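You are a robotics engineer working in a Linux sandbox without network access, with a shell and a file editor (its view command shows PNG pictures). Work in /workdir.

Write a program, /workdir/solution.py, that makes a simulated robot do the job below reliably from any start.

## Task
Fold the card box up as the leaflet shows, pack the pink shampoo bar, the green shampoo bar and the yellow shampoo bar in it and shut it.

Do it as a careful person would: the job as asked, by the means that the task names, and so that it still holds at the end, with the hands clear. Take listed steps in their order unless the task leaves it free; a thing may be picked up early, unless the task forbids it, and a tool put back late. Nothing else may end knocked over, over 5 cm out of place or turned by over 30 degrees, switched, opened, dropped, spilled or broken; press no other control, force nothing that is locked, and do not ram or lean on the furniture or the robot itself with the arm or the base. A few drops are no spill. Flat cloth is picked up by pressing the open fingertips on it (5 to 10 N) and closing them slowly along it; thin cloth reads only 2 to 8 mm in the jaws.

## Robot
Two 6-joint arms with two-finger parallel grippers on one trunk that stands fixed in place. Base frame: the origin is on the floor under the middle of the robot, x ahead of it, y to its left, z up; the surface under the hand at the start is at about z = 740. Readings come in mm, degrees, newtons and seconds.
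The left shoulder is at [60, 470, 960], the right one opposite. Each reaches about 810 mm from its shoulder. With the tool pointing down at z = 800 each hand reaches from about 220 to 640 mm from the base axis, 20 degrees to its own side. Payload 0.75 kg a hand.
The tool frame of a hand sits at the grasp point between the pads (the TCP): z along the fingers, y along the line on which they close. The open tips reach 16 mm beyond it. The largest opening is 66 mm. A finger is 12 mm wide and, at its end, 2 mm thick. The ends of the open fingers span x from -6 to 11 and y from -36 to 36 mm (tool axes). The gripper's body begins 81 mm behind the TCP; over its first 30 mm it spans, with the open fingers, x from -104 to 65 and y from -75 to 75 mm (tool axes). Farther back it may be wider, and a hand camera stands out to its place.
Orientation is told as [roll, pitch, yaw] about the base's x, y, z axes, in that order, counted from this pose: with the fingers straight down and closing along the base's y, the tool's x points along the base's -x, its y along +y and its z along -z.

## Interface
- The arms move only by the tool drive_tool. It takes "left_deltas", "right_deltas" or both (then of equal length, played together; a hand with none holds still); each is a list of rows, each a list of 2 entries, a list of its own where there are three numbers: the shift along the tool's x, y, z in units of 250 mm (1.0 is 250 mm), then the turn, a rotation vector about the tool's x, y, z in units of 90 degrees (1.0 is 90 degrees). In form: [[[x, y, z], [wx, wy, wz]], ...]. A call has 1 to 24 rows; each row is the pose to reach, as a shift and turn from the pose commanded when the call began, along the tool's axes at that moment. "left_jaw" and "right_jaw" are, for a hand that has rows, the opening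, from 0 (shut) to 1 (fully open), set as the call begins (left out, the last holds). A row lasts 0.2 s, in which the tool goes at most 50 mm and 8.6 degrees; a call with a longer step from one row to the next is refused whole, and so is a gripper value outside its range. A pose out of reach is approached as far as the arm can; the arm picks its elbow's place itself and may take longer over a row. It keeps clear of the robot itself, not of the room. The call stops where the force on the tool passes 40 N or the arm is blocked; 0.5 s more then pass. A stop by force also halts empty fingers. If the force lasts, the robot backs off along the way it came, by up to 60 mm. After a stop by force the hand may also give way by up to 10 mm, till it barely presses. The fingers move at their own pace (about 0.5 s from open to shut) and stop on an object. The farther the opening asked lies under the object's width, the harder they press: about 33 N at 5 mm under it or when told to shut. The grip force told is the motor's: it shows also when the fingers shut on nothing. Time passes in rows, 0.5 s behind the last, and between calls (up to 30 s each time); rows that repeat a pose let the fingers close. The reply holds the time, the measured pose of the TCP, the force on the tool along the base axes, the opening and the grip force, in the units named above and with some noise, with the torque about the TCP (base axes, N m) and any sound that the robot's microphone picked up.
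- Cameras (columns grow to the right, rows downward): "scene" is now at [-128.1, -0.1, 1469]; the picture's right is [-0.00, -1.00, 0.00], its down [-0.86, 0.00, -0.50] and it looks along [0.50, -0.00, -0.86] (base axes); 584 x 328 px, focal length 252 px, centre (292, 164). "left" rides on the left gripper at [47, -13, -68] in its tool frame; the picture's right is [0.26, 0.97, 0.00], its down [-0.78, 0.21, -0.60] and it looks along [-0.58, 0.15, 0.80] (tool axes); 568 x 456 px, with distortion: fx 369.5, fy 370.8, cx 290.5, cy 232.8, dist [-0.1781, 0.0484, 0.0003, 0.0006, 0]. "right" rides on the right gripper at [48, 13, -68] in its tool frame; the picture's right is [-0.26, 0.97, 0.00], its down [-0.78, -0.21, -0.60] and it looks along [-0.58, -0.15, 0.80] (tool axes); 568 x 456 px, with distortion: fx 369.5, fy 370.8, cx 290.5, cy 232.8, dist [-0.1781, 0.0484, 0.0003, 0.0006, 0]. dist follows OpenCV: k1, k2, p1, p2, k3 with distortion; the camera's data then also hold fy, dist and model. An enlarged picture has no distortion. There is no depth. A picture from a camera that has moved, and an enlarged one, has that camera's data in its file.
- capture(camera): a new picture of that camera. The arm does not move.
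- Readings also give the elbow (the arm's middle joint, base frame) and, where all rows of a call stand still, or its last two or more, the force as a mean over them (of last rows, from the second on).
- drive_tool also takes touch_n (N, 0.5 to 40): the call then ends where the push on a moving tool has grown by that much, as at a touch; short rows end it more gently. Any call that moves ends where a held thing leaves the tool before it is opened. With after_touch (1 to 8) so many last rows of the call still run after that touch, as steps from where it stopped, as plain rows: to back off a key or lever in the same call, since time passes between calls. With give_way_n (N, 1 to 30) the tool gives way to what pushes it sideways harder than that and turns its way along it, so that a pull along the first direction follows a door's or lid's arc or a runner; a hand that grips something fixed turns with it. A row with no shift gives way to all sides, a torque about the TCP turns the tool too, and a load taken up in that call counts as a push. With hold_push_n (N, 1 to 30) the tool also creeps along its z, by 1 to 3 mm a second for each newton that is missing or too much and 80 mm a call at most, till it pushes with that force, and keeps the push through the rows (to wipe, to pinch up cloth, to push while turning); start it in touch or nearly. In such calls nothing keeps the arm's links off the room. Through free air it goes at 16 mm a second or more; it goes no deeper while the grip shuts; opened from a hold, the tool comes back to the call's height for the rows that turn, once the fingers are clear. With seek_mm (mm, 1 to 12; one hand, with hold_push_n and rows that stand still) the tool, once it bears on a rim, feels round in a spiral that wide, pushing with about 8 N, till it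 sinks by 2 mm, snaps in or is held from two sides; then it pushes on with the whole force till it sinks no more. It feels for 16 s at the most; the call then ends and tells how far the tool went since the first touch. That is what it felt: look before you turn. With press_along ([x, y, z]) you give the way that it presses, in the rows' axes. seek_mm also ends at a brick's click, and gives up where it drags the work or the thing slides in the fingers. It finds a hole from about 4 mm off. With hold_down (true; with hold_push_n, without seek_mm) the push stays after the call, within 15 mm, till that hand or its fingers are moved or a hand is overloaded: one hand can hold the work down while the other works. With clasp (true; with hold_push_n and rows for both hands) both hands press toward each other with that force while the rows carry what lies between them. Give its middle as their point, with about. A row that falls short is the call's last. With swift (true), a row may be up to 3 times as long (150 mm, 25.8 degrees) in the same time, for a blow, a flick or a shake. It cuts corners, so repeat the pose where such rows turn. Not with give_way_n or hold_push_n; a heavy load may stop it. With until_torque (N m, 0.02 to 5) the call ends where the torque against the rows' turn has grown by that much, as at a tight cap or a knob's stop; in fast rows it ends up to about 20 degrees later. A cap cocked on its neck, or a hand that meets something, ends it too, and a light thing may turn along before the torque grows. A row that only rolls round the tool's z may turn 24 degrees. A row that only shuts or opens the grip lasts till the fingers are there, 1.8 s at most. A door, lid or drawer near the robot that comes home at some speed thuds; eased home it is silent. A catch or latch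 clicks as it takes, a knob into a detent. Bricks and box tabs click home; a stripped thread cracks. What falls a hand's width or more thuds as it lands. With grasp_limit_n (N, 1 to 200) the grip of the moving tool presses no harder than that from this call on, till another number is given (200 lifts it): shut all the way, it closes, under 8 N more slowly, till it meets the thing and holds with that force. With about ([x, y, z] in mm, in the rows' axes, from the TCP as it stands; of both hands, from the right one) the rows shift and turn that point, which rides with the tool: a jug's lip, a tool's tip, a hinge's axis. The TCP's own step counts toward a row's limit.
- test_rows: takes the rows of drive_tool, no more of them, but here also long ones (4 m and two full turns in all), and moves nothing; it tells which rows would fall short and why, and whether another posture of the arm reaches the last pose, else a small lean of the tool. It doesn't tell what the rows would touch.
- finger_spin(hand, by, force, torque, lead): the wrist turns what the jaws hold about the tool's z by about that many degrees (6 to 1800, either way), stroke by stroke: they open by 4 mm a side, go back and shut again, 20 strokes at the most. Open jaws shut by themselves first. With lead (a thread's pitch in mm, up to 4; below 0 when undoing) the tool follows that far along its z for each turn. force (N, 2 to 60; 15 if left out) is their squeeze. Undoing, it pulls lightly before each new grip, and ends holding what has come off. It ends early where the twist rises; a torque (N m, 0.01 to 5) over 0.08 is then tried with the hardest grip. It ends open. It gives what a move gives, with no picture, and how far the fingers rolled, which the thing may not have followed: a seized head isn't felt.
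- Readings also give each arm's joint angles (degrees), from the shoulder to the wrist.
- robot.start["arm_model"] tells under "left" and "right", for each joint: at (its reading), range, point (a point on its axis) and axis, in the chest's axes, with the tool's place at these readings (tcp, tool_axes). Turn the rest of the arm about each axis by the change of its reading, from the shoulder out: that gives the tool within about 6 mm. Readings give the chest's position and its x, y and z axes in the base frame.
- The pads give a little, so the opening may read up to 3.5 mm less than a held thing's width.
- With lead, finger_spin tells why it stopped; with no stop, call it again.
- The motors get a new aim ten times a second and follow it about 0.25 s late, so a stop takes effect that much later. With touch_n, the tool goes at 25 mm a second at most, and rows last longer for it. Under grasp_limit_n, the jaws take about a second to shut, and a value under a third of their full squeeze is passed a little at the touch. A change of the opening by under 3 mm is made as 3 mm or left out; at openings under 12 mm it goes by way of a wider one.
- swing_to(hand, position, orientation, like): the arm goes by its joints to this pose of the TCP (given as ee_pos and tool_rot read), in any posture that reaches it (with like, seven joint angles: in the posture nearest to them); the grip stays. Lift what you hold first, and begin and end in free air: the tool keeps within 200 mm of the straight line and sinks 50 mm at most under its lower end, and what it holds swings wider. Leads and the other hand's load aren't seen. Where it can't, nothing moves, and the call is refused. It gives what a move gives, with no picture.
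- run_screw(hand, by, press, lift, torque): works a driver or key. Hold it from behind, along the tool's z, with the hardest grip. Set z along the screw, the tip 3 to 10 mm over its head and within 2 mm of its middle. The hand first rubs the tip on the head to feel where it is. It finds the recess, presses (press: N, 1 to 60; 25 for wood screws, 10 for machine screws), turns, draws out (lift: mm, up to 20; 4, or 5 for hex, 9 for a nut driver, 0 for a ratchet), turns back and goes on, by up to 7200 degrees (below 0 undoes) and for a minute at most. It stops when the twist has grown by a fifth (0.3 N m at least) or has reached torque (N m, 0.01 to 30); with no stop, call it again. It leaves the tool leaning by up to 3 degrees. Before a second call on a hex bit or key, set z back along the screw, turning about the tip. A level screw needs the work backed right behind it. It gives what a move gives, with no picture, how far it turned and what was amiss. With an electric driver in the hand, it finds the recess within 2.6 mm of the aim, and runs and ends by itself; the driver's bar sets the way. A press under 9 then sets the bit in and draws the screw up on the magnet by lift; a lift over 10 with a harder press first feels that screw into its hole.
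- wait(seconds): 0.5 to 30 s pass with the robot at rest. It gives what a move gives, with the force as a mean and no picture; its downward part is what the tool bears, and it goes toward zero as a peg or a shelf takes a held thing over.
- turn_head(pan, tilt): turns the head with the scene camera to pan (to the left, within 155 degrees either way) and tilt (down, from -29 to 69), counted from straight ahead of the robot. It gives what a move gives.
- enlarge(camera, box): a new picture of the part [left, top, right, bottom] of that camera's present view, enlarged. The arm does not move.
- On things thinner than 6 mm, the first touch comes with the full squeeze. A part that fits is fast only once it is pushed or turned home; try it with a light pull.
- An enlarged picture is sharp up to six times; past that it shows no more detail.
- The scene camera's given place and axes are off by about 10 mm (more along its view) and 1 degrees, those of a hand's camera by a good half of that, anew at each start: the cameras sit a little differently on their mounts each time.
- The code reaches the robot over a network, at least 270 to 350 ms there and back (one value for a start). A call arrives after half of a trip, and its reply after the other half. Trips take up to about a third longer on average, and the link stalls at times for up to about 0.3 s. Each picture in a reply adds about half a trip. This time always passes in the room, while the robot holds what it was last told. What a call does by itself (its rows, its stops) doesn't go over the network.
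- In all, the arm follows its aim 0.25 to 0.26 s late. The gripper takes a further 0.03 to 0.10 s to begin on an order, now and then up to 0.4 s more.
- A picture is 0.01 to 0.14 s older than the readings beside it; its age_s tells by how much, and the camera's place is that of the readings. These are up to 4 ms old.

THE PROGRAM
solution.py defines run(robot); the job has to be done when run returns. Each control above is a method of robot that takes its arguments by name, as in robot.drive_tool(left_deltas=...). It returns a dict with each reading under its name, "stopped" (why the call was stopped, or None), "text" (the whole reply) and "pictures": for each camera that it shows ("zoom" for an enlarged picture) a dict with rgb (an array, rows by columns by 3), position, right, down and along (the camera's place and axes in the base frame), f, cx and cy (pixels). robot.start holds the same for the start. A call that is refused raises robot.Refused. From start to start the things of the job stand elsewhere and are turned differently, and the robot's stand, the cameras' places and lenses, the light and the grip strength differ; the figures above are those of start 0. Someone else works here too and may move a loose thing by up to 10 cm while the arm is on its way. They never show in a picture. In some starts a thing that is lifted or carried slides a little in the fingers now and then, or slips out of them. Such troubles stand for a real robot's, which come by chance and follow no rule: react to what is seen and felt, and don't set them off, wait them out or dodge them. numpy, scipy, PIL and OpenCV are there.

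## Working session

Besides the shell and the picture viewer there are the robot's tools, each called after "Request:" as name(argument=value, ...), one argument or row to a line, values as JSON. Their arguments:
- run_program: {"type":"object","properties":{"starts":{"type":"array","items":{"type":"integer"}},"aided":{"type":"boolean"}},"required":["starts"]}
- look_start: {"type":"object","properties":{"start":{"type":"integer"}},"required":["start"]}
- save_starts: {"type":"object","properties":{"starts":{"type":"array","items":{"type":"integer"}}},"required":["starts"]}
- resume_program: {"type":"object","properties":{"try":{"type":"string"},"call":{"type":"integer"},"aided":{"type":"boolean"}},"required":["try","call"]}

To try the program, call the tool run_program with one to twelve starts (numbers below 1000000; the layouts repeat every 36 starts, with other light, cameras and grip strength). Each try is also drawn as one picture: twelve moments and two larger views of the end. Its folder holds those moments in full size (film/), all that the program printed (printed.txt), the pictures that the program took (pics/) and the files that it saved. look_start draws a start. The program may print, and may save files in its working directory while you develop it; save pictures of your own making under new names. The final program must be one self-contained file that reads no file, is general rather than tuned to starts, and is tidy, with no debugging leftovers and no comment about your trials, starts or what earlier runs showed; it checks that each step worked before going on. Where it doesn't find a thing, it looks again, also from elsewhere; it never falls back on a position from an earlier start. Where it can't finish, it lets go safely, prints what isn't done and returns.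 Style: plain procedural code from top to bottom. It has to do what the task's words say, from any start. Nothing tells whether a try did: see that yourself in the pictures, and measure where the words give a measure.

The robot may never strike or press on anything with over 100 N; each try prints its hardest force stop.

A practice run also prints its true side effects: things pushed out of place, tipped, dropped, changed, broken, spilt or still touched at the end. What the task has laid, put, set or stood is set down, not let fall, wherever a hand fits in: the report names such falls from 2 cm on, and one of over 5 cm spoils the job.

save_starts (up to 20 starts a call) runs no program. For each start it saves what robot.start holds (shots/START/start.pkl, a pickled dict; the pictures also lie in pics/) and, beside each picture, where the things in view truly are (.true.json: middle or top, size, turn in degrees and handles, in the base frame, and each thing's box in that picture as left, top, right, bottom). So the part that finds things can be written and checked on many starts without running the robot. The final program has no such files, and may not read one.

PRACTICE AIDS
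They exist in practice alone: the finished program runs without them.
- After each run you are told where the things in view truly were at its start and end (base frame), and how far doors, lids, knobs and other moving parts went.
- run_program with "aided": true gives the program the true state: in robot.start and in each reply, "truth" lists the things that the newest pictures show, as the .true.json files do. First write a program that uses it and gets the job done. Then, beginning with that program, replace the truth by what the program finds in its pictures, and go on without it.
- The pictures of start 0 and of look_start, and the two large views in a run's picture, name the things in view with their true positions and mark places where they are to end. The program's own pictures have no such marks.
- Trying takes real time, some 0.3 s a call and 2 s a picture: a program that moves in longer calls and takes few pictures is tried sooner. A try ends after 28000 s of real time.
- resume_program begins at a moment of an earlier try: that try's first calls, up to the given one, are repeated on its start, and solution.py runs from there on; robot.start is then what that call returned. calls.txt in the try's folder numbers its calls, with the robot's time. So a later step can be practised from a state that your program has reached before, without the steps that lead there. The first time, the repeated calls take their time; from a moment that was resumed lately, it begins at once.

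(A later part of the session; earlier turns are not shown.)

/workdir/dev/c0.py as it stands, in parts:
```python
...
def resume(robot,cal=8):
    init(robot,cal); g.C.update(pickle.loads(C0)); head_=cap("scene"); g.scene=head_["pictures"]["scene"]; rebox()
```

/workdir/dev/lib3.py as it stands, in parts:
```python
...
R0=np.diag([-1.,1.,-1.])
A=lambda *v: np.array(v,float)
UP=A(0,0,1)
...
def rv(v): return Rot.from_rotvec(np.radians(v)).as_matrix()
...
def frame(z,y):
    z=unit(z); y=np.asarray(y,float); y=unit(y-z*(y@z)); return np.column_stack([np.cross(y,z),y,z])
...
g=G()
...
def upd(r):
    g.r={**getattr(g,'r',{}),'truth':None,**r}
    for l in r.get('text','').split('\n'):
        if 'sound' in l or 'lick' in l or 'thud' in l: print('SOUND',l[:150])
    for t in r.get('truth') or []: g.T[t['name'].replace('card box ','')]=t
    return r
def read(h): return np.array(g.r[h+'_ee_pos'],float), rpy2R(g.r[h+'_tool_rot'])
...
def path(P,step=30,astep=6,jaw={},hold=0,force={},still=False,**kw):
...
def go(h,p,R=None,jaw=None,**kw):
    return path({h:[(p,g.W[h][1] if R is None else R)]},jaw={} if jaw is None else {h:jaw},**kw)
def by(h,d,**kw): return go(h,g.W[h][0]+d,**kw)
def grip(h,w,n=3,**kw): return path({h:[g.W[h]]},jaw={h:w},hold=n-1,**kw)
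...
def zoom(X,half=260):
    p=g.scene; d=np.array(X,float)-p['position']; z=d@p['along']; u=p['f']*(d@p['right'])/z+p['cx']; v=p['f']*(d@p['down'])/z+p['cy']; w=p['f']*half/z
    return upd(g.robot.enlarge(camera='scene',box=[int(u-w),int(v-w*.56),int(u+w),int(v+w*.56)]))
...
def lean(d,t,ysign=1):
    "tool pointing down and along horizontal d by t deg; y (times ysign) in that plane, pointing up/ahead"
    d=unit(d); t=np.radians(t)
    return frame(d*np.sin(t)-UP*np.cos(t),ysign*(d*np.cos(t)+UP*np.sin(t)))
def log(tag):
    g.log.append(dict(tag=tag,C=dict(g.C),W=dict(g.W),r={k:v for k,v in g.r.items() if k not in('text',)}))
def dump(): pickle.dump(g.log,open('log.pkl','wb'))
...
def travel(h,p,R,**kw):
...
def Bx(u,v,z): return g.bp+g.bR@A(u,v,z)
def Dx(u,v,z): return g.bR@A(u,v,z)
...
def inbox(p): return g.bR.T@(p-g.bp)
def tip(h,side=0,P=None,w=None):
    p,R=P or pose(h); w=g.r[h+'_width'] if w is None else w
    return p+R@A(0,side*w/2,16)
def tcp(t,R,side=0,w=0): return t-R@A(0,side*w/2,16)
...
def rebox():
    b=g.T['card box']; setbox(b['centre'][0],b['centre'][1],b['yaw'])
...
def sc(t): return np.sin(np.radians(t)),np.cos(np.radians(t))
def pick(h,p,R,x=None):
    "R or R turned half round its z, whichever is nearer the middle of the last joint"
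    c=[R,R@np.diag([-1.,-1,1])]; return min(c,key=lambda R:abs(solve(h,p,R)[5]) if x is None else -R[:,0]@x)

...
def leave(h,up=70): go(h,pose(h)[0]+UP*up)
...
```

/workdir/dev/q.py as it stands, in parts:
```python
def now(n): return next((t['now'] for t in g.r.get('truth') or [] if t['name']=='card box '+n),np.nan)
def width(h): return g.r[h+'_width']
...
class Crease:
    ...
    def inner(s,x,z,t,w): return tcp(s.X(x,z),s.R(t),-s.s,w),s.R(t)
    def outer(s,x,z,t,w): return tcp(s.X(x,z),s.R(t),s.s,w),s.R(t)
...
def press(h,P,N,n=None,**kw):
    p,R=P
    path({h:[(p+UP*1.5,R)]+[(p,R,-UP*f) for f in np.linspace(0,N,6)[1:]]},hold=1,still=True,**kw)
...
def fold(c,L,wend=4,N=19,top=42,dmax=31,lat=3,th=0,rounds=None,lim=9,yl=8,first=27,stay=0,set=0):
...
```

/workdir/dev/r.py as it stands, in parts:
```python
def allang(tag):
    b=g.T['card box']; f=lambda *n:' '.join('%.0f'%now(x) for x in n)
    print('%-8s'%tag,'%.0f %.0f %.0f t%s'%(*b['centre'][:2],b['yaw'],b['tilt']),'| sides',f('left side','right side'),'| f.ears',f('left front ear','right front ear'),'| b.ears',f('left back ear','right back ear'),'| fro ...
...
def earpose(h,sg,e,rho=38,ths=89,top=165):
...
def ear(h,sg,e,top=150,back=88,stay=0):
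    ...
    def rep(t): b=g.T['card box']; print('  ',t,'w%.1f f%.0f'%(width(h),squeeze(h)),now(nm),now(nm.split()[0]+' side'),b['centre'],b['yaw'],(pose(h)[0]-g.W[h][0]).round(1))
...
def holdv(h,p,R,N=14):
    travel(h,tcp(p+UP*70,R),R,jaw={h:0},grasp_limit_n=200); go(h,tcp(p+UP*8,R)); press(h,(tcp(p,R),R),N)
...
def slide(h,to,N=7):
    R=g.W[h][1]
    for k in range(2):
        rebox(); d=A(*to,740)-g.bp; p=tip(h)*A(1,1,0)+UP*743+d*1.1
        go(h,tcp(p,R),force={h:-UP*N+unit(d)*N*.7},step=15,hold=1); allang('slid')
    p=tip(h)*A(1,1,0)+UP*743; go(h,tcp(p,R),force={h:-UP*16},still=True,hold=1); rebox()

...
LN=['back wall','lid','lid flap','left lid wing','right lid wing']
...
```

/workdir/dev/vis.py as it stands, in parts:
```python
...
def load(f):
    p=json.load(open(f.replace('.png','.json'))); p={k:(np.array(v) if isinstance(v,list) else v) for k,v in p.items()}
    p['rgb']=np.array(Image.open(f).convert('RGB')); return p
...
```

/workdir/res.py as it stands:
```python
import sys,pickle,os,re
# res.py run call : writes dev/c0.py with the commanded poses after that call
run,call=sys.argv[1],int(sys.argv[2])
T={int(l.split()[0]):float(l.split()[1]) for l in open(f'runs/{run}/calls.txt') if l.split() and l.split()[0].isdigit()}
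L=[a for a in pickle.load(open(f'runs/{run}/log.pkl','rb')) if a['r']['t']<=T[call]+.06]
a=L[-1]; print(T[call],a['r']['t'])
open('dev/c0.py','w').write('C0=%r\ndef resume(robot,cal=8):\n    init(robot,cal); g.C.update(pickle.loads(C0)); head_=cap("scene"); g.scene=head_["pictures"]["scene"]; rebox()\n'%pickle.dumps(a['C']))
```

Request:
resume_program(
  try="074_start8",
  call=364,
  aided=true,
)

```text
start 8: the program ran to its end; ended at 928 s after 36 calls; force stops 0; side effects: none; picture: runs/075_start8/film.png
truly, at the start (base frame, mm): card box middle [400.0, 9.0, 741.0], turned 172.0 degrees; shampoo bar middle [300.0, 353.0, 759.0], turned -102.0 degrees; card box inside top [400.0, 7.0, 743.0], turned 172.0 degrees; shampoo bar middle [386.0, 325.0, 759.0], turned -116.0 degrees; shampoo bar middle [471.0, 297.0, 759.0], turned -105.0 degrees; card box right side middle [282.0, 26.0, 741.0], turned to 0.0 degrees (shut 90.0, open 0.0); card box right back ear middle [269.0, -66.0, 741.0], turned to 0.0 degrees (shut 90.0, open 0.0); card box right front ear middle [297.0, 122.0, 741.0], turned to -0.0 degrees (shut 90.0, open 0.0); drying board middle [386.0, 325.0, 744.0], turned -108.0 degrees; card box back wall middle [387.0, -84.0, 741.0], turned to -0.0 degrees (shut 90.0, open 0.0); card box front wall middle [414.0, 102.0, 741.0], turned to -0.0 degrees (shut 90.0, open 0.0); card box right lid wing middle [265.0, -159.0, 741.0], turned to 0.0 degrees (shut 90.0, open 0.0); card box wall top middle [418.0, 128.0, 741.0], turned to -0.0 degrees (shut 90.0, open 0.0); card box inner wall middle [422.0, 153.0, 741.0], turned to 0.0 degrees (shut 90.0, open 0.0); card box lid middle [374.0, -172.0, 741.0], turned to 0.0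 degrees (shut 90.0, open 0.0); card box left side middle [518.0, -8.0, 741.0], turned to 0.0 degrees (shut 90.0, open 0.0)
truly, at the end (base frame, mm): card box middle [362.0, -51.0, 741.0], turned 176.0 degrees; shampoo bar middle [300.0, 353.0, 759.0], turned -102.0 degrees; card box inside top [361.0, -52.0, 743.0], turned 176.0 degrees; shampoo bar middle [386.0, 325.0, 759.0], turned -116.0 degrees; shampoo bar middle [471.0, 297.0, 759.0], turned -105.0 degrees; card box lid flap middle [361.0, -58.0, 882.0], turned to 97.3 degrees (shut 90.0, open 0.0); card box lid middle [358.0, -107.0, 838.0], turned to 60.1 degrees (shut 90.0, open 0.0); card box right lid wing middle [269.0, -85.0, 831.0], turned to 97.1 degrees (shut 90.0, open 0.0); card box wall top middle [366.0, 18.0, 787.0], turned to 84.3 degrees (shut 90.0, open 0.0); card box inner wall middle [366.0, 14.0, 765.0], turned to 94.7 degrees (shut 90.0, open 0.0); card box front wall middle [366.0, 21.0, 764.0], turned to 89.4 degrees (shut 90.0, open 0.0); card box back wall middle [356.0, -132.0, 762.0], turned to 62.3 degrees (shut 90.0, open 0.0); card box left side middle [458.0, -57.0, 764.0], turned to 89.6 degrees (shut 90.0, open 0.0); card box right back ear middle [286.0, -115.0, 764.0], turned to 87.5 degrees (shut 90.0, open 0.0); card box right side middle [265.0, -44.0, 764.0], turned to 89.4 degrees (shut 90.0, open 0.0); drying board middle [386.0, 325.0, 744.0], turned -108.0 degrees
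truly, parts that move: card box right side turns from 90 (shut) to 0 (open) degrees: 0 at the start, 0 to 89.5 on the way, 89.4 at the end; card box right back ear turns from 90 (shut) to 0 (open) degrees: 0 at the start, 0 to 87.7 on the way, 87.5 at the end; card box right front ear turns from 90 (shut) to 0 (open) degrees: -0 at the start, -0 to -0 on the way, -0 at the end; card box back wall turns from 90 (shut) to 0 (open) degrees: -0 at the start, -0.5 to 90.6 on the way, 62.3 at the end; card box front wall turns from 90 (shut) to 0 (open) degrees: -0 at the start, -0 to 90.6 on the way, 89.4 at the end; card box right lid wing turns from 90 (shut) to 0 (open) degrees: 0 at the start, 0 to 97.2 on the way, 97.1 at the end; card box wall top turns from 90 (shut) to 0 (open) degrees: -0 at the start, -0 to 84.3 on the way, 84.3 at the end; card box inner wall turns from 90 (shut) to 0 (open) degrees: 0 at the start, 0 to 98.5 on the way, 94.7 at the end
held     357 -90 174 t0 | sides 89 89 | f.ears 90 nan | b.ears 92 nan | front 90 82 96 | lid 0 -0 99 88 97
pinch  w1.8 f33 [175.7  20.6 177.5  20.8   8.3] F4 357 -90 174  [-0.0, -0.0, 97.9, 87.8, 97.2]
lifted w1.8 f34 [118.8 134.5 120.1 135.8  46.1] F1 358 -90 175 1 [29.7, 13.9, 91.7, 87.8, 97.2]
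open   w65.7 f0 [134.6  53.2 195.6  77.4  21.7] F-4 358 -91 175  [9.4, -0.2, 96.8, 87.8, 97.2]
in     w65.7 f0 [107.   49.5 155.9   5.6 -42. ] F4 358 -91 175  [9.4, -0.2, 96.8, 87.8, 97.2]
b30    w65.8 f1 [ 72.8 139.1 121.3  94.7 -42.4] F-6 358 -91 175 2 [29.8, 9.0, 96.8, 87.8, 97.2]
b50    w65.8 f1 [ 35.8 174.7  84.5 130.5 -42.3] F-5 358 -91 175 3 [47.2, 11.0, 96.8, 87.8, 97.2]
b70    w65.8 f0 [-12.7 194.5  36.2 150.4 -42.1] F0 359 -91 175 2 [68.0, 10.8, 96.8, 87.8, 97.2]
b90    w65.8 f0 [-66.1 197.1 -17.3 153.1 -42. ] F-0 359 -91 175 2 [89.3, 10.2, 96.8, 87.8, 97.1]
up     w65.8 f0 [-82.4 187.5 -33.5 143.5 -42. ] F2 359 -91 175 2 [90.6, 17.8, 96.8, 87.8, 97.1]
40     w65.5 f0 [-106.5  161.   -58.   117.   -42.3] F4 359 -91 175  [90.6, 40.2, 96.8, 87.8, 97.1]
ps55   w65.5 f0 [-120.6  142.   -72.1   98.1  -42.2] F4 359 -89 175  [90.6, 54.3, 96.8, 87.8, 97.1]
ps65   w65.7 f0 [-129.8  128.1  -81.1   84.1  -42.1] F3 359 -88 175  [90.6, 65.2, 96.8, 87.8, 97.1]
ps75   w65.5 f0 [-135.   113.1  -86.4   69.3  -42.1] F4 358 -88 175  [90.5, 75.5, 97.3, 87.8, 97.1]
ps82   w65.5 f0 [-137.3  102.1  -88.7   58.1  -42.1] F4 359 -86 175  [90.5, 83.2, 97.3, 87.8, 97.1]
ps90   w65.5 f0 [-138.5   91.3  -89.9   47.5  -42. ] F5 360 -85 175  [90.5, 90.4, 97.3, 87.8, 97.1]
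press  w65.0 f0 [-138.2   87.4  -89.8   44.1  -41.8] F10 360 -86 175  [90.6, 92.5, 97.4, 87.8, 97.1]
ease   w65.7 f0 [-139.3   95.3  -90.5   51.3  -42.1] F-4 360 -85 175  [89.5, 88.9, 97.3, 87.8, 97.1]
free   w65.8 f0 [-138.1  194.3  -89.2  150.3  -42. ] F-5 361 -53 176  [64.9, 59.4, 97.3, 87.8, 97.1]
later  w65.7 f0 [-139.3  198.2  -90.7  154.1  -42.2] F-2 362 -51 176  [62.3, 60.1, 97.3, 87.8, 97.1]
free     362 -51 176 t0 | sides 90 nan | f.ears 90 nan | b.ears 89 88 | front 89 84 95 | lid 62 60 97 88 97
```

```bash
cd /workdir
cat > dev/e32.py <<'E'
def run(robot):
    resume(robot); h='right'; l='left'
    try:
        travel(h,Bx(0,230,130),g.W[h][1])
        grip(l,30); leave(l,55); rebox()
        k=Crease(l,(0,-68),(0,-1),LN,x=Dx(1,0,0)); wl=10
        def pin(t,w=wl,z=48): return k.outer(0,z,-t,w)
        travel(l,*pin(46,z=110),jaw={l:wl}); go(l,*pin(46,z=54)); press(l,pin(46),13); rebox(); k.rep('pin')
        c=Crease(h,(0,71.5),(0,1),LN); t=-42; w=66
        def H(th,el,r=22): s,k=sc(th); a,b=sc(el); return c.inner(178*k+r*b,1.5+178*s+r*a,el-90,0)
        def H2(th,el,r=22): s,k=sc(th); a,b=sc(el); return c.inner(178*k+r*b,1.5+178*s+r*a,90-el,0)
        def H3(th,el,r=22): s,k=sc(th); a,b=sc(el); return c.inner(178*k+r*b,1.5+178*s+r*a,el-90,0)
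        travel(h,*H(0,98,80),jaw={h:34},grasp_limit_n=200); go(h,*H(0,98)); grip(h,0,4)
        path({h:[H(0,x) for x in (85,70,55,43)]},hold=3); c.rep('opened')
        path({h:[H(0,58)]+[H(x,58+x) for x in np.linspace(0,70,9)[1:]]},hold=10); c.rep('lifted')
        path({h:[H(55,58+52),H(36,58+33)]}); grip(h,66,3); c.rep('open')
        def P(th,ps,F=2,r=108,w=66,t=t):
            s,k=sc(th); a,b=sc(th+ps); return c.outer(45.1*k+r*b+1.5*a,1.5+45.1*s+r*a-1.5*b,t,w)+((UP*b-c.n*a)*F,)
        path({h:[c.outer(205,150,-10,w),c.outer(195,90,t,w),c.outer(165,60,t,w),P(28,0,0)]}); c.rep('in')
        path({h:[P(a,10) for a in range(30,91,10)]+[P(90,20,r=102),P(90,30,r=94),P(90,40,r=86)]},hold=1); c.rep('up')
        path({h:[P(90,40,r=84,w=x,t=-46) for x in (44,22,0)]},jaw={h:0},hold=1); c.rep('shut')
        path({h:[P(90,x,r=80,w=0,t=-46) for x in (50,57,63)]},hold=1); c.rep('63'); zoom(Bx(0,-30,50),120)
        path({l:[pin(x) for x in (40,34,28)]},force={l:-UP*13+k.n*-5},hold=1); c.rep('tilt'); k.rep('tilt'); zoom(Bx(0,-30,50),120)
        for ps,F in ((68,5),(74,8),(80,10)):
            path({h:[P(90,ps,F,80,0,-46)]},hold=1); c.rep('ps%d'%ps)
        zoom(Bx(0,-30,50),120)
        go(l,*pin(34,0),jaw=0,force={l:-UP*8},hold=1); c.rep('shutl')
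        path({l:[k.outer(8,54,-40,0),k.outer(80,90,-40,0)]}); c.rep('away'); travel('left',[330,200,950],R0)
        path({h:[P(90,86,10,80,0,-46),P(90,91,12,80,0,-46)]},hold=15); c.rep('press')
        path({h:[P(90,90,0,80,0,-46)]},hold=3); c.rep('ease')
        by(h,UP*100); c.rep('free'); travel('right',[330,-350,950],R0); upd(g.robot.wait(seconds=20)); zoom(Bx(0,0,30),150); allang('later')
    finally: dump()
E
cat dev/lib3.py dev/q.py dev/r.py dev/c0.py dev/e32.py > solution.py
```

```text
(no output)
```

Request:
resume_program(
  try="074_start8",
  call=364,
  aided=true,
)

```text
start 8: the program ran to its end; ended at 944 s after 35 calls; force stops 0; side effects: none; picture: runs/076_start8/film.png
truly, at the start (base frame, mm): card box middle [400.0, 9.0, 741.0], turned 172.0 degrees; shampoo bar middle [300.0, 353.0, 759.0], turned -102.0 degrees; card box inside top [400.0, 7.0, 743.0], turned 172.0 degrees; shampoo bar middle [386.0, 325.0, 759.0], turned -116.0 degrees; shampoo bar middle [471.0, 297.0, 759.0], turned -105.0 degrees; card box right side middle [282.0, 26.0, 741.0], turned to 0.0 degrees (shut 90.0, open 0.0); card box right back ear middle [269.0, -66.0, 741.0], turned to 0.0 degrees (shut 90.0, open 0.0); card box right front ear middle [297.0, 122.0, 741.0], turned to -0.0 degrees (shut 90.0, open 0.0); drying board middle [386.0, 325.0, 744.0], turned -108.0 degrees; card box back wall middle [387.0, -84.0, 741.0], turned to -0.0 degrees (shut 90.0, open 0.0); card box front wall middle [414.0, 102.0, 741.0], turned to -0.0 degrees (shut 90.0, open 0.0); card box right lid wing middle [265.0, -159.0, 741.0], turned to 0.0 degrees (shut 90.0, open 0.0); card box wall top middle [418.0, 128.0, 741.0], turned to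 -0.0 degrees (shut 90.0, open 0.0); card box inner wall middle [422.0, 153.0, 741.0], turned to 0.0 degrees (shut 90.0, open 0.0); card box lid middle [374.0, -172.0, 741.0], turned to 0.0 degrees (shut 90.0, open 0.0); card box left side middle [518.0, -8.0, 741.0], turned to 0.0 degrees (shut 90.0, open 0.0)
truly, at the end (base frame, mm): card box middle [331.0, -469.0, 824.0], turned 171.0 degrees; shampoo bar middle [300.0, 353.0, 759.0], turned -102.0 degrees; card box inside top [331.0, -467.0, 824.0], turned 171.0 degrees; shampoo bar middle [386.0, 325.0, 759.0], turned -116.0 degrees; shampoo bar middle [471.0, 297.0, 759.0], turned -105.0 degrees; card box back wall middle [341.0, -398.0, 874.0], turned to 52.1 degrees (shut 90.0, open 0.0); card box right back ear middle [270.0, -395.0, 859.0], turned to 86.9 degrees (shut 90.0, open 0.0); card box lid middle [350.0, -343.0, 814.0], turned to 53.8 degrees (shut 90.0, open 0.0); card box right lid wing middle [259.0, -342.0, 803.0], turned to 97.0 degrees (shut 90.0, open 0.0); card box right side middle [238.0, -439.0, 809.0], turned to 89.5 degrees (shut 90.0, open 0.0); card box inner wall middle [327.0, -496.0, 761.0], turned to 95.0 degrees (shut 90.0, open 0.0); card box front wall middle [326.0, -502.0, 757.0], turned to 89.4 degrees (shut 90.0, open 0.0); card box wall top middle [329.0, -483.0, 743.0], turned to 84.0 degrees (shut 90.0, open 0.0); drying board middle [386.0, 325.0, 744.0], turned -108.0 degrees; box leaflet middle [729.0, 24.0, 873.0], turned -105.0 degrees
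truly, parts that move: card box right side turns from 90 (shut) to 0 (open) degrees: 0 at the start, 0 to 89.5 on the way, 89.5 at the end; card box right back ear turns from 90 (shut) to 0 (open) degrees: 0 at the start, 0 to 86.9 on the way, 86.9 at the end; card box right front ear turns from 90 (shut) to 0 (open) degrees: -0 at the start, -0 to -0 on the way, -0 at the end; card box back wall turns from 90 (shut) to 0 (open) degrees: -0 at the start, -0.4 to 90.7 on the way, 52.1 at the end; card box front wall turns from 90 (shut) to 0 (open) degrees: -0 at the start, -0 to 90.6 on the way, 89.4 at the end; card box right lid wing turns from 90 (shut) to 0 (open) degrees: 0 at the start, 0 to 97.2 on the way, 97 at the end; card box wall top turns from 90 (shut) to 0 (open) degrees: -0 at the start, -0 to 84 on the way, 84 at the end; card box inner wall turns from 90 (shut) to 0 (open) degrees: 0 at the start, 0 to 98.2 on the way, 95 at the end
pin    w8.8 f0 [ -5.5  55.5   0.6  49.2 -45.8] F16 357 -90 174  [-0.0, 0.0, 98.8, 87.8, 97.2]
opened w1.9 f33 [192.9  15.2 194.2  13.8 -47.1] F4 357 -92 174  [-0.2, -0.7, 43.0, 87.8, 97.2]
lifted w1.9 f33 [ 49.5 184.5  51.  185.7  38.1] F0 359 -92 175  [60.9, 11.8, 55.4, 87.8, 97.2]
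open   w65.8 f0 [111.4 126.5 177.2 127.7   1. ] F-2 359 -92 175  [25.1, 0.0, 72.7, 87.8, 97.2]
in     w65.8 f0 [ 88.6 115.4 137.5  71.4 -42. ] F-4 359 -92 175  [29.8, 1.1, 72.8, 87.8, 97.1]
up     w65.5 f0 [-103.5  154.6  -54.9  110.7  -42.2] F4 359 -92 175  [90.6, 41.8, 73.2, 87.8, 97.1]
shut   w0.0 f24 [-53.8 109.9 -53.8 109.9 -45.9] F5 359 -92 175  [90.5, 41.7, 73.8, 87.8, 97.1]
63     w0.0 f24 [-68.4  83.5 -68.4  83.5 -45.7] F8 359 -92 175  [90.6, 62.2, 73.7, 87.8, 97.1]
tilt   w0.0 f24 [-68.9  83.1 -68.9  83.1 -45.7] F6 359 -92 175  [90.6, 62.8, 98.3, 87.8, 97.1]
tilt   w9.2 f0 [ -9.3  52.8  -1.2  48.5 -28.4] F16 359 -92 175  [90.6, 62.8, 98.3, 87.8, 97.1]
ps68   w0.0 f24 [-72.3  74.5 -72.3  74.5 -45.9] F6 359 -92 175  [90.6, 69.5, 104.1, 87.8, 97.1]
ps74   w0.0 f24 [-74.1  62.9 -74.1  62.9 -45.4] F6 359 -92 175  [90.4, 78.5, 108.0, 87.8, 97.1]
ps80   w0.0 f23 [-75.3  56.9 -75.3  56.9 -45.5] F16 359 -92 175  [90.6, 82.4, 106.8, 87.8, 97.1]
shutl  w0.0 f24 [-73.9  48.4 -73.9  48.4 -44.7] F4 358 -96 175  [90.5, 89.1, 91.4, 87.8, 97.1]
away   w0.0 f24 [-74.   48.4 -74.   48.4 -44.7] F4 358 -96 175  [90.6, 89.2, 91.4, 87.8, 97.1]
press  w0.0 f24 [-78.   42.8 -78.   42.8 -45.8] F18 358 -96 175  [90.7, 92.2, 91.2, 87.8, 97.1]
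ease   w0.0 f24 [-78.5  43.3 -78.5  43.3 -45.7] F-2 359 -95 175  [90.5, 92.4, 91.2, 87.8, 97.1]
free   w0.0 f24 [-80.8 146.7 -80.8 146.7 -46.2] F-5 352 -143 175 51 [73.1, 59.5, 91.4, 87.8, 97.1]
SOUND heard: thud
later    331 -469 171 t133 | sides 90 90 | f.ears nan nan | b.ears 89 nan | front 89 84 95 | lid 52 54 95 88 97
```

```bash
cd /workdir; tail -9 runs/076_start8/calls.txt | tr '\n' ';'
cat > dev/e33.py <<'E'
def run(robot):
    resume(robot); h='right'; l='left'
    try:
        c=Crease(h,(0,71.5),(0,1),LN); c.rep('start')
        by(h,UP*10); c.rep('up');by(h,UP*30); c.rep('up');by(h,UP*60); c.rep('free'); travel('right',[330,-350,950],R0); upd(g.robot.wait(seconds=20)); zoom(Bx(0,0,30),150); allang('later')
        upd(g.robot.wait(seconds=30)); allang('later')
    finally: dump()
E
python3 - <<'E'
import pickle
for a in pickle.load(open('/workdir/runs/076_start8/log.pkl','rb'))[-8:]: print(a['r']['t'],list(a['r'].get('right_ee_pos')),list(a['r'].get('left_ee_pos')))
E
```

```text
391 908.5 s drive_tool;392 910.1 s drive_tool;393 912.6 s drive_tool;394 916.8 s drive_tool;395 918.5 s drive_tool;396 920.2 s drive_tool;397 922.8 s drive_tool;398 943.6 s wait;399 944.0 s enlarge;906.6 [348.1, -89.3, 802.8] [367.0, -17.7, 800.3]
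908.5 [346.8, -90.4, 794.6] [361.0, -7.6, 789.4]
910.1 [346.8, -90.3, 794.6] [371.3, 70.2, 837.3]
912.6 [346.7, -90.1, 794.5] [331.8, 204.5, 948.0]
916.8 [347.6, -86.4, 788.7] [331.6, 204.9, 948.5]
918.5 [348.7, -86.0, 789.2] [331.5, 205.1, 948.6]
920.2 [353.6, -85.2, 892.3] [331.4, 205.1, 948.7]
922.8 [344.0, -352.8, 951.9] [331.3, 205.1, 948.9]
```

```bash
cd /workdir; python3 res.py 076_start8 393;  cat dev/lib3.py dev/q.py dev/r.py dev/c0.py dev/e33.py > solution.py
```

```text
912.6 912.6
```

Request:
resume_program(
  try="076_start8",
  call=393,
  aided=true,
)

```text
start 8: the program ran to its end; ended at 971 s after 8 calls; force stops 0; side effects: none; picture: runs/077_start8/film.png
truly, at the start (base frame, mm): card box middle [400.0, 9.0, 741.0], turned 172.0 degrees; shampoo bar middle [300.0, 353.0, 759.0], turned -102.0 degrees; card box inside top [400.0, 7.0, 743.0], turned 172.0 degrees; shampoo bar middle [386.0, 325.0, 759.0], turned -116.0 degrees; shampoo bar middle [471.0, 297.0, 759.0], turned -105.0 degrees; card box right side middle [282.0, 26.0, 741.0], turned to 0.0 degrees (shut 90.0, open 0.0); card box right back ear middle [269.0, -66.0, 741.0], turned to 0.0 degrees (shut 90.0, open 0.0); card box right front ear middle [297.0, 122.0, 741.0], turned to -0.0 degrees (shut 90.0, open 0.0); drying board middle [386.0, 325.0, 744.0], turned -108.0 degrees; card box back wall middle [387.0, -84.0, 741.0], turned to -0.0 degrees (shut 90.0, open 0.0); card box front wall middle [414.0, 102.0, 741.0], turned to -0.0 degrees (shut 90.0, open 0.0); card box right lid wing middle [265.0, -159.0, 741.0], turned to 0.0 degrees (shut 90.0, open 0.0); card box wall top middle [418.0, 128.0, 741.0], turned to -0.0 degrees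 (shut 90.0, open 0.0); card box inner wall middle [422.0, 153.0, 741.0], turned to 0.0 degrees (shut 90.0, open 0.0); card box lid middle [374.0, -172.0, 741.0], turned to 0.0 degrees (shut 90.0, open 0.0); card box left side middle [518.0, -8.0, 741.0], turned to 0.0 degrees (shut 90.0, open 0.0)
truly, at the end (base frame, mm): card box middle [361.0, -66.0, 741.0], turned 177.0 degrees; shampoo bar middle [300.0, 353.0, 759.0], turned -102.0 degrees; card box inside top [361.0, -68.0, 743.0], turned 177.0 degrees; shampoo bar middle [386.0, 325.0, 759.0], turned -116.0 degrees; shampoo bar middle [471.0, 297.0, 759.0], turned -105.0 degrees; card box lid middle [357.0, -149.0, 841.0], turned to 52.8 degrees (shut 90.0, open 0.0); card box lid flap middle [359.0, -114.0, 900.0], turned to 91.5 degrees (shut 90.0, open 0.0); drying board middle [386.0, 325.0, 744.0], turned -108.0 degrees; card box wall top middle [365.0, 2.0, 787.0], turned to 83.8 degrees (shut 90.0, open 0.0); card box right lid wing middle [268.0, -127.0, 840.0], turned to 97.1 degrees (shut 90.0, open 0.0); card box front wall middle [365.0, 5.0, 764.0], turned to 89.4 degrees (shut 90.0, open 0.0); card box inner wall middle [365.0, -2.0, 765.0], turned to 95.3 degrees (shut 90.0, open 0.0); card box back wall middle [357.0, -152.0, 759.0], turned to 52.0 degrees (shut 90.0, open 0.0); card box right back ear middle [287.0, -132.0, 764.0], turned to 86.8 degrees (shut 90.0, open 0.0); card box right side middle [265.0, -61.0, 764.0], turned to 89.1 degrees (shut 90.0, open 0.0); card box left side middle [458.0, -71.0, 764.0], turned to 89.1 degrees (shut 90.0, open 0.0)
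truly, parts that move: card box right side turns from 90 (shut) to 0 (open) degrees: 0 at the start, 0 to 89.1 on the way, 89.1 at the end; card box right back ear turns from 90 (shut) to 0 (open) degrees: 0 at the start, 0 to 86.8 on the way, 86.8 at the end; card box right front ear turns from 90 (shut) to 0 (open) degrees: -0 at the start, -0 to -0 on the way, -0 at the end; card box back wall turns from 90 (shut) to 0 (open) degrees: -0 at the start, -0.4 to 90.6 on the way, 52 at the end; card box front wall turns from 90 (shut) to 0 (open) degrees: -0 at the start, -0 to 90.6 on the way, 89.4 at the end; card box right lid wing turns from 90 (shut) to 0 (open) degrees: 0 at the start, 0 to 97.2 on the way, 97.1 at the end; card box wall top turns from 90 (shut) to 0 (open) degrees: -0 at the start, -0 to 83.8 on the way, 83.8 at the end; card box inner wall turns from 90 (shut) to 0 (open) degrees: 0 at the start, 0 to 98.2 on the way, 95.3 at the end
start  w0.0 f24 [-80.2  48.4 -80.2  48.4 -44.7] F4 358 -96 175  [90.5, 89.3, nan, 87.8, nan]
up     w0.0 f24 [-78.4  54.8 -78.4  54.8 -44.1] F-5 355 -97 175  [88.2, 87.1, nan, 87.8, nan]
up     w0.0 f24 [-80.3  85.7 -80.3  85.7 -44.7] F-4 359 -84 176  [83.7, 69.2, nan, 87.8, nan]
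free   w0.0 f24 [-81.5 146.  -81.5 146.  -44.9] F-4 362 -67 177  [66.0, 59.1, nan, 87.8, nan]
later    361 -66 177 t0 | sides nan nan | f.ears nan nan | b.ears 89 87 | front 89 84 95 | lid 52 53 92 88 97
later    361 -66 177 t0 | sides nan nan | f.ears nan nan | b.ears 89 87 | front 89 84 95 | lid 52 53 92 88 97
```

```bash
cd /workdir
python3 res.py 065_start8 175
cat > dev/s.py <<'E'
def clamp(h,u=0):
    R=pick(h,Bx(u,-68,60),frame(-UP,Dx(0,1,0)),Dx(1,0,0))
    travel(h,tcp(Bx(u,-68,85),R),R,jaw={h:36},grasp_limit_n=200); go(h,tcp(Bx(u,-68,22),R)); grip(h,0,4)
    go(h,*g.W[h],force={h:-UP*8},still=True)
def pinfront(l,wl):
    k=Crease(l,(0,-68),(0,-1),LN,x=Dx(1,0,0))
    travel(l,*k.outer(0,110,-46,wl),jaw={l:wl},grasp_limit_n=200); go(l,*k.outer(0,54,-46,wl)); press(l,k.outer(0,48,-46,wl),12); rebox(); return k
def unpin(k): path({k.h:[k.outer(8,56,-40,0),k.outer(80,95,-40,0)]})
def lidpose(c,th,ps,F=2,r=108,w=66,t=-42):
    s,k=sc(th); a,b=sc(th+ps); return c.outer(45.1*k+r*b+1.5*a,1.5+45.1*s+r*a-1.5*b,t,w)+((UP*b-c.n*a)*F,)
def backwall(h,el):
    c=Crease(h,(0,71.5),(0,1),LN); P=lambda *a,**k:lidpose(c,*a,**k)
    def H(th,el,r=22): s,k=sc(th); a,b=sc(el); return c.inner(178*k+r*b,1.5+178*s+r*a,el-90,0)
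    travel(h,*H(0,el,80),jaw={h:34},grasp_limit_n=200); go(h,*H(0,el)); grip(h,0,4)
    path({h:[H(x,el+x) for x in np.linspace(0,70,9)[1:]]},hold=10); c.rep('lifted')
    path({h:[H(55,el+52),H(36,el+33)]}); grip(h,66,3); c.rep('open')
    path({h:[c.outer(205,150,-10,66),c.outer(195,90,-42,66),c.outer(165,60,-42,66),P(28,0,0)]})
    path({h:[P(a,10) for a in range(30,91,10)]+[P(90,15)]},hold=10); c.rep('up')
    path({h:[P(a,5) for a in range(80,39,-10)]}); c.rep('down')
def close(h,l):
    wl=7; k=pinfront(l,wl); c=Crease(h,(0,71.5),(0,1),LN); P=lambda *a,**k:lidpose(c,*a,**k)
    go(h,*P(40,0,0)[:2])
    path({h:[P(a,10) for a in range(40,91,10)]+[P(90,20,r=102),P(90,30,r=94),P(90,40,r=86)]},hold=1); c.rep('up')
    path({h:[P(90,40,r=84,w=x,t=-46) for x in (44,22,0)]},jaw={h:0},hold=1)
    path({h:[P(90,x,r=80,w=0,t=-46) for x in (50,57,63)]},hold=1); c.rep('63')
    path({l:[k.outer(0,48,-x,wl) for x in (40,34,29)]},force={l:-UP*12+k.n*-5}); c.rep('tilt')
    for ps,F in ((68,4),(74,6),(80,7)):
        path({h:[P(90,ps,F,80,0,-46)]}); c.rep('ps%d'%ps)
    go(l,*k.outer(0,48,-36,0),jaw=0,force={l:-UP*8}); c.rep('shutl')
    unpin(k); c.rep('away'); travel(l,[330,200,950],R0)
    path({h:[P(90,86,6,80,0,-46),P(90,90,7,80,0,-46)]},hold=15); c.rep('press')
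    by(h,UP*10); c.rep('up');by(h,UP*30); c.rep('up');by(h,UP*60); c.rep('free')
def pack(l):
    bars=sorted([t for t in g.robot.start['truth'] if t['name']=='shampoo bar'] or g.bars,key=lambda t:t['centre'][0]) if 0 else g.bars
    for (x,y,yaw),u,t in zip(bars,(56,0,-56),(0,14,24)):
        d=max((rv([0,0,yaw+90*i])@A(1,0,0) for i in range(4)),key=lambda d:d[0])
        R=frame(d*sc(t)[0]-UP*sc(t)[1],np.cross(UP,d)); p=A(x,y,755)
        travel(l,tcp(p+UP*90,R),R,jaw={l:66},grasp_limit_n=15); go(l,tcp(p,R),hold=1); grip(l,0,6); w=width(l)
        go(l,tcp(p+UP*110,R)); d=Dx(-1,0,0); R=frame(d*sc(t)[0]-UP*sc(t)[1],np.cross(UP,d)); p=Bx(u,3,10)
        travel(l,tcp(p+UP*75,R),R); go(l,tcp(p+UP*15,R)); go(l,tcp(p,R),force={l:-UP*2},hold=1); print('bar',w,width(l),inbox(tip(l)))
        grip(l,60,3); go(l,tcp(p+UP*100,R))
E
cat > dev/e34.py <<'E'
def run(robot):
    resume(robot); h='right'; l='left'; g.bars=[(300,353,-102),(386,325,-116),(471,297,-105)]
    def shift(to): rebox(); R=pick(h,Bx(0,25,20),lean(Dx(0,-1,0),15)); holdv(h,Bx(0,15,3),R,8); slide(h,to); leave(h,80)
    try:
        travel('right',*earpose('right',-1,1)(80,95)); clamp(l); rebox()
        ear('right',-1,1,163,stay=3,back=92); grip(l,30); leave(l,55); travel(l,[330,200,950],R0)
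        shift((400,-105))
        rebox(); fold(Crease(h,(-92.3,196),(-1,0),['left lid wing']),35.7,wend=4,set=2,top=36); allang('far')
        rebox(); fold(Crease(h,(92.3,196),(1,0),['right lid wing']),35.7,wend=4,set=2,top=36); allang('near')
        rebox(); fold(Crease(h,(0,249.6),(0,1),['lid flap']),36.7,rounds=2,set=2,top=30); allang('flap'); el=now('lid flap')
        leave(h,60); shift((332,-62)); travel(h,Bx(0,230,130),g.W[h][1])
        k=pinfront(l,7); backwall(h,el); unpin(k); rebox(); allang('back')
        pack(l); rebox(); print([t['centre'] for t in g.r['truth'] if 'shampoo' in t['name']])
        close(h,l); travel('right',[330,-350,950],R0); upd(g.robot.wait(seconds=20)); zoom(Bx(0,0,30),150); allang('later')
    finally: dump()
E
cat dev/lib3.py dev/q.py dev/r.py dev/s.py dev/c0.py dev/e34.py > solution.py
```

```text
446.9 446.5
```

Request:
resume_program(
  try="065_start8",
  call=175,
  aided=true,
)

```text
start 8: the program crashed; ended at 790 s after 164 calls; force stops 0; side effects: bar box lid is still touched; bar yellow is still touched; bar yellow does not stay where it was left; picture: runs/078_start8/film.png
truly, at the start (base frame, mm): card box middle [400.0, 9.0, 741.0], turned 172.0 degrees; shampoo bar middle [300.0, 353.0, 759.0], turned -102.0 degrees; card box inside top [400.0, 7.0, 743.0], turned 172.0 degrees; shampoo bar middle [386.0, 325.0, 759.0], turned -116.0 degrees; shampoo bar middle [471.0, 297.0, 759.0], turned -105.0 degrees; card box right side middle [282.0, 26.0, 741.0], turned to 0.0 degrees (shut 90.0, open 0.0); card box right back ear middle [269.0, -66.0, 741.0], turned to 0.0 degrees (shut 90.0, open 0.0); card box right front ear middle [297.0, 122.0, 741.0], turned to -0.0 degrees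 (shut 90.0, open 0.0); drying board middle [386.0, 325.0, 744.0], turned -108.0 degrees; card box back wall middle [387.0, -84.0, 741.0], turned to -0.0 degrees (shut 90.0, open 0.0); card box front wall middle [414.0, 102.0, 741.0], turned to -0.0 degrees (shut 90.0, open 0.0); card box right lid wing middle [265.0, -159.0, 741.0], turned to 0.0 degrees (shut 90.0, open 0.0); card box wall top middle [418.0, 128.0, 741.0], turned to -0.0 degrees (shut 90.0, open 0.0); card box inner wall middle [422.0, 153.0, 741.0], turned to 0.0 degrees (shut 90.0, open 0.0); card box lid middle [374.0, -172.0, 741.0], turned to 0.0 degrees (shut 90.0, open 0.0); card box left side middle [518.0, -8.0, 741.0], turned to 0.0 degrees (shut 90.0, open 0.0)
truly, at the end (base frame, mm): card box middle [338.0, -72.0, 741.0], turned 177.0 degrees; shampoo bar middle [283.0, -72.0, 754.0], turned -93.0 degrees; card box inside top [338.0, -73.0, 743.0], turned 177.0 degrees; shampoo bar middle [339.0, -74.0, 754.0], turned -93.0 degrees; shampoo bar middle [396.0, -77.0, 769.0], turned -94.0 degrees; card box lid flap middle [327.0, -276.0, 882.0], turned to 29.9 degrees (shut 90.0, open 0.0); card box left side middle [435.0, -77.0, 764.0], turned to 88.8 degrees (shut 90.0, open 0.0); card box lid middle [330.0, -224.0, 819.0], turned to 0.5 degrees (shut 90.0, open 0.0); card box left back ear middle [406.0, -143.0, 764.0], turned to 92.4 degrees (shut 90.0, open 0.0); card box inner wall middle [342.0, -7.0, 765.0], turned to 96.9 degrees (shut 90.0, open 0.0); card box wall top middle [342.0, -3.0, 787.0], turned to 82.1 degrees (shut 90.0, open 0.0); card box front wall middle [342.0, 0.0, 764.0], turned to 89.4 degrees (shut 90.0, open 0.0); card box back wall middle [333.0, -160.0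, 757.0], turned to 43.5 degrees (shut 90.0, open 0.0); card box left lid wing middle [422.0, -219.0, 833.0], turned to 90.9 degrees (shut 90.0, open 0.0); card box right lid wing middle [239.0, -209.0, 833.0], turned to 92.6 degrees (shut 90.0, open 0.0); card box right back ear middle [263.0, -137.0, 764.0], turned to 86.7 degrees (shut 90.0, open 0.0)
truly, parts that move: card box right side turns from 90 (shut) to 0 (open) degrees: 0 at the start, 0 to 145.5 on the way, 88.8 at the end; card box right back ear turns from 90 (shut) to 0 (open) degrees: 0 at the start, -22.1 to 150.7 on the way, 86.7 at the end; card box right front ear turns from 90 (shut) to 0 (open) degrees: -0 at the start, -21.6 to 152.3 on the way, 89.6 at the end; card box back wall turns from 90 (shut) to 0 (open) degrees: -0 at the start, -0.6 to 44.7 on the way, 43.5 at the end; card box front wall turns from 90 (shut) to 0 (open) degrees: -0 at the start, -2.5 to 90.7 on the way, 89.4 at the end; card box right lid wing turns from 90 (shut) to 0 (open) degrees: 0 at the start, 0 to 161.5 on the way, 92.6 at the end; card box wall top turns from 90 (shut) to 0 (open) degrees: -0 at the start, -0.2 to 120.5 on the way, 82.1 at the end; card box inner wall turns from 90 (shut) to 0 (open) degrees: 0 at the start, -1.4 to 108.6 on the way, 96.9 at the end
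0 [-18.    3.6  18.5  22.   26.7] F23 394 -105 172  [10.7]
   d 17.6 th 0 exp 43 w1 49.2
open   w64.8 f0 [-19.3   3.5  38.4  32.9  27. ] F14 394 -104 172  [10.7]
land   w65.8 f0 [-28.3   2.4  37.5   3.2   0.7] F16 394 -105 172  [10.5]
close1 w65.4 f9 [-28.4   2.4  37.    3.3   0.8] F19 394 -105 172  [10.6]
top    w54.8 f9 [-31.6   3.8  15.8  31.3  30.2] F30 394 -104 172  [65.5]
   d 31.4 th 20 exp 78 w1 49.8
open   w64.8 f0 [-31.6   3.8  24.4  36.4  30.2] F11 394 -104 172  [34.4]
free   w66.0 f0 [-23.3  70.5  42.7  70.6   0.1] F-4 394 -104 172  [34.4]
flap     394 -104 172 t0 | sides 89 89 | f.ears nan 90 | b.ears 92 86 | front nan nan nan | lid -0 0 34 91 93
slid     326 -60 177 t0 | sides 89 89 | f.ears 90 90 | b.ears 92 86 | front 89 82 97 | lid 0 -0 nan nan nan
slid     339 -68 176 t0 | sides 89 89 | f.ears 90 90 | b.ears 92 86 | front 89 82 97 | lid 0 -0 nan nan nan
lifted w1.8 f33 [ 57.1 190.4  58.8 190.9  15. ] F-1 338 -71 177  [nan, 12.3, 32.4, 91.0, 92.7]
open   w66.0 f0 [123.8 140.8 184.7 115.4 -22.7] F-1 338 -71 177  [nan, 0.1, 29.9, 91.0, 92.7]
up     w66.0 f0 [-75.6 194.2 -26.3 150.3 -41.8] F1 338 -72 177 1 [nan, 14.0, 29.9, 91.0, 92.7]
down   w66.0 f0 [ 63.3 150.5 112.3 106.3 -42.1] F3 338 -72 177  [nan, 0.8, 29.9, 91.0, 92.7]
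back     338 -72 177 t0 | sides nan nan | f.ears 90 90 | b.ears 92 nan | front 89 82 97 | lid 45 1 30 91 93
bar 49.4 49.5 [56.6  3.7 10.8]
bar 49.4 49.4 [0.9 2.5 6.9]
Traceback (most recent call last):
  File "solution.py", line 454, in run
    pack(l); rebox(); print([t['centre'] for t in g.r['truth'] if 'shampoo' in t['name']])
    ~~~~^^^
  File "solution.py", line 437, in pack
    travel(l,tcp(p+UP*75,R),R); go(l,tcp(p+UP*15,R)); go(l,tcp(p,R),force={l:-UP*2},hold=1); print('bar',w,width(l),inbox(tip(l)))
                                                      ~~^^^^^^^^^^^^^^^^^^^^^^^^^^^^^^^^^^^
  File "solution.py", line 114, in go
    return path({h:[(p,g.W[h][1] if R is None else R)]},jaw={} if jaw is None else {h:jaw},**kw)
  File "solution.py", line 79, in path
    q2=solve(h,x[0]+DP[h],x[1]); assert margin(q2)>0,('reach',h,x[0],q2)
                                        ^^^^^^^^^^^^
AssertionError: ('reach', 'left', array([387.3, -77.6, 764.6]), array([ 65.6,  70.1,  31.2, -22.8,  68.7,  69.2]))
```

```bash
cd /workdir; grep -v "^ *File\|^ *~\|^    [a-z]" runs/078_start8/printed.txt | sed -n '6,66p' | cut -c1-90 | grep -v "^open\|^free\|^w[0-9]"; python3 - <<'E'
import pickle
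L=pickle.load(open('/workdir/runs/078_start8/log.pkl','rb'))
print([(a['r']['t'],a['r']['right_width']) for a in L if 660<a['r']['t']<700])
E
grep " 6[6-9][0-9]\.[0-9] s" runs/078_start8/calls.txt | tr '\n' ';' | sed 's/ s drive_tool//g'
```

```text
inner  w65.2 f0 [-20.7   3.1  44.4   4.8   1.5] F22 397 -106 172  [0.2]
outer  w64.3 f0 [-18.7   6.2  45.3   0.7  -4.9] F26 397 -107 172  [0.2]
both   w65.5 f0 [-19.9   3.1  45.5   0.7  -2.1] F18 397 -107 172  [0.2]
close0 w52.5 f5 [-20.    3.   32.5   0.9  -2.3] F19 397 -107 172  [0.2]
top    w41.4 f0 [-17.4   3.3  19.7  21.8  26.5] F19 398 -107 172  [12.9]
   d 16.7 th 0 exp 43 w1 47.5
land   w65.8 f0 [-28.1   3.1  37.7   3.9   0.7] F21 396 -106 172  [12.9]
close1 w65.0 f6 [-28.2   3.   36.8   3.7   0.6] F21 396 -106 172  [12.8]
top    w49.0 f7 [-32.6   3.3   7.1  32.1  36. ] F28 396 -106 172  [78.4]
   d 31.9 th 20 exp 92 w1 43.3
land   w57.1 f0 [-31.5   3.   25.6   3.7   0.6] F21 396 -106 172  [42.2]
close2 w43.9 f6 [-31.1   2.8  12.8   2.6  -0.3] F27 397 -106 172  [63.6]
top    w24.1 f0 [-23.7   2.9  -4.   16.8  35.3] F31 397 -106 172  [126.0]
   d 22.1 th 50 exp 126 w1 31.5
far      394 -105 172 t0 | sides 89 nan | f.ears 90 nan | b.ears 92 86 | front nan 82 nan 
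inner  w65.4 f0 [-20.9   2.2  44.4   4.7   2.2] F20 395 -105 172  [0.5]
outer  w65.5 f0 [-20.4   4.1  44.9  -0.5  -4. ] F14 395 -105 172  [0.5]
both   w65.2 f0 [-20.4   2.   44.7  -0.2  -1.9] F29 395 -105 172  [0.5]
close0 w61.2 f6 [-20.6   1.9  40.6   0.2  -1.6] F28 395 -105 172  [0.6]
top    w54.8 f9 [-25.6   2.9  23.   28.2  27.5] F30 395 -105 172  [50.0]
   d 25.4 th 0 exp 50 w1 54.0
land   w65.4 f0 [-31.    2.3  34.4   3.4   1. ] F19 395 -105 172  [24.0]
close1 w63.4 f9 [-30.9   2.3  32.5   3.1   0.7] F17 395 -105 172  [23.9]
top    w31.6 f0 [-32.4   4.   -6.7  22.5  35.8] F22 395 -105 172  [112.8]
   d 31.7 th 25 exp 102 w1 39.8
land   w54.8 f0 [-33.5   2.2  21.3   3.    0.9] F15 395 -105 172  [62.7]
close2 w34.9 f5 [-29.6   2.5   5.3   2.8   0.5] F10 392 -106 171  [83.2]
top    w18.9 f0 [-14.2   3.7   1.   14.8  36.2] F24 392 -106 171  [140.2]
   d 16.2 th 56 exp 126 w1 26.4
near     393 -106 172 t0 | sides nan 89 | f.ears nan 90 | b.ears 92 86 | front nan 82 nan 
inner  w65.2 f0 [-17.8   2.3  47.3   4.3   1.8] F20 394 -105 172  [0.3]
outer  w65.4 f0 [-17.4   4.8  47.8  -0.   -4.3] F15 394 -106 172  [0.3]
both   w65.4 f0 [-17.5   2.2  47.9   0.4  -1.6] F29 394 -106 172  [0.3]
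close0 w54.4 f7 [-17.4   2.2  36.9   0.5  -1.8] F24 394 -105 172  [0.3]
top    w40.8 f0 [-18.    3.6  18.5  22.   26.7] F23 394 -105 172  [10.7]
   d 17.6 th 0 exp 43 w1 49.2
land   w65.8 f0 [-28.3   2.4  37.5   3.2   0.7] F16 394 -105 172  [10.5]
close1 w65.4 f9 [-28.4   2.4  37.    3.3   0.8] F19 394 -105 172  [10.6]
top    w54.8 f9 [-31.6   3.8  15.8  31.3  30.2] F30 394 -104 172  [65.5]
   d 31.4 th 20 exp 78 w1 49.8
flap     394 -104 172 t0 | sides 89 89 | f.ears nan 90 | b.ears 92 86 | front nan nan nan 
slid     326 -60 177 t0 | sides 89 89 | f.ears 90 90 | b.ears 92 86 | front 89 82 97 | lid
slid     339 -68 176 t0 | sides 89 89 | f.ears 90 90 | b.ears 92 86 | front 89 82 97 | lid
[(661.5, 54.1), (663.1, 64.8), (664.9, 66.0), (666.1, 66.0), (668.4, 65.8), (670.7, 65.4), (674.5, 54.8), (678.8, 57.4), (680.4, 64.8), (682.4, 66.0), (683.9, 66.0), (686.6, 0.0), (688.0, 0.0), (690.3, 0.0), (692.5, 0.0), (693.8, 0.0), (695.0, 0.0), (696.6, 0.0), (699.3, 0.0)]
281 660.0;282 661.5;283 663.1;284 664.9;285 666.1;286 668.4;287 670.7;288 674.5;289 677.3 s wait;290 678.8;291 680.4;292 682.4;293 683.9;294 686.6;295 688.0;296 690.3;297 692.5;298 693.8;299 695.0;300 696.6;301 699.3;
```

```bash
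cd /workdir
python3 res.py 078_start8 293
python3 - <<'E'
s=open('/workdir/dev/s.py').read()
s=s.replace("""grip(h,0,4)
    path({h:[H(x,el+x)""","""grip(h,0,4)
    path({h:[H(0,x) for x in np.linspace(el,104,8)[1:]]},hold=8); c.rep('bent'); el=60
    path({h:[H(0,80),H(0,60)]+[H(x,el+x)""").replace("(0,14,24)","(0,16,30)")
open('/workdir/dev/s.py','w').write(s)
s=open('/workdir/dev/e34.py').read().split('\n')
s=[l for l in s if 'fold(' not in l and 'ear' not in l and 'shift((400' not in l]
s='\n'.join(s).replace("leave(h,60); shift((332,-62))","el=now('lid flap'); shift((330,-58))")
open('/workdir/dev/e35.py','w').write(s)
E
cat dev/lib3.py dev/q.py dev/r.py dev/s.py dev/c0.py dev/e35.py > solution.py; tail -9 solution.py
```

```text
683.9 683.9
def run(robot):
    resume(robot); h='right'; l='left'; g.bars=[(300,353,-102),(386,325,-116),(471,297,-105)]
    def shift(to): rebox(); R=pick(h,Bx(0,25,20),lean(Dx(0,-1,0),15)); holdv(h,Bx(0,15,3),R,8); slide(h,to); leave(h,80)
    try:
        el=now('lid flap'); shift((330,-58)); travel(h,Bx(0,230,130),g.W[h][1])
        k=pinfront(l,7); backwall(h,el); unpin(k); rebox(); allang('back')
        pack(l); rebox(); print([t['centre'] for t in g.r['truth'] if 'shampoo' in t['name']])
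        close(h,l); travel('right',[330,-350,950],R0); upd(g.robot.wait(seconds=20)); zoom(Bx(0,0,30),150); allang('later')
    finally: dump()
```

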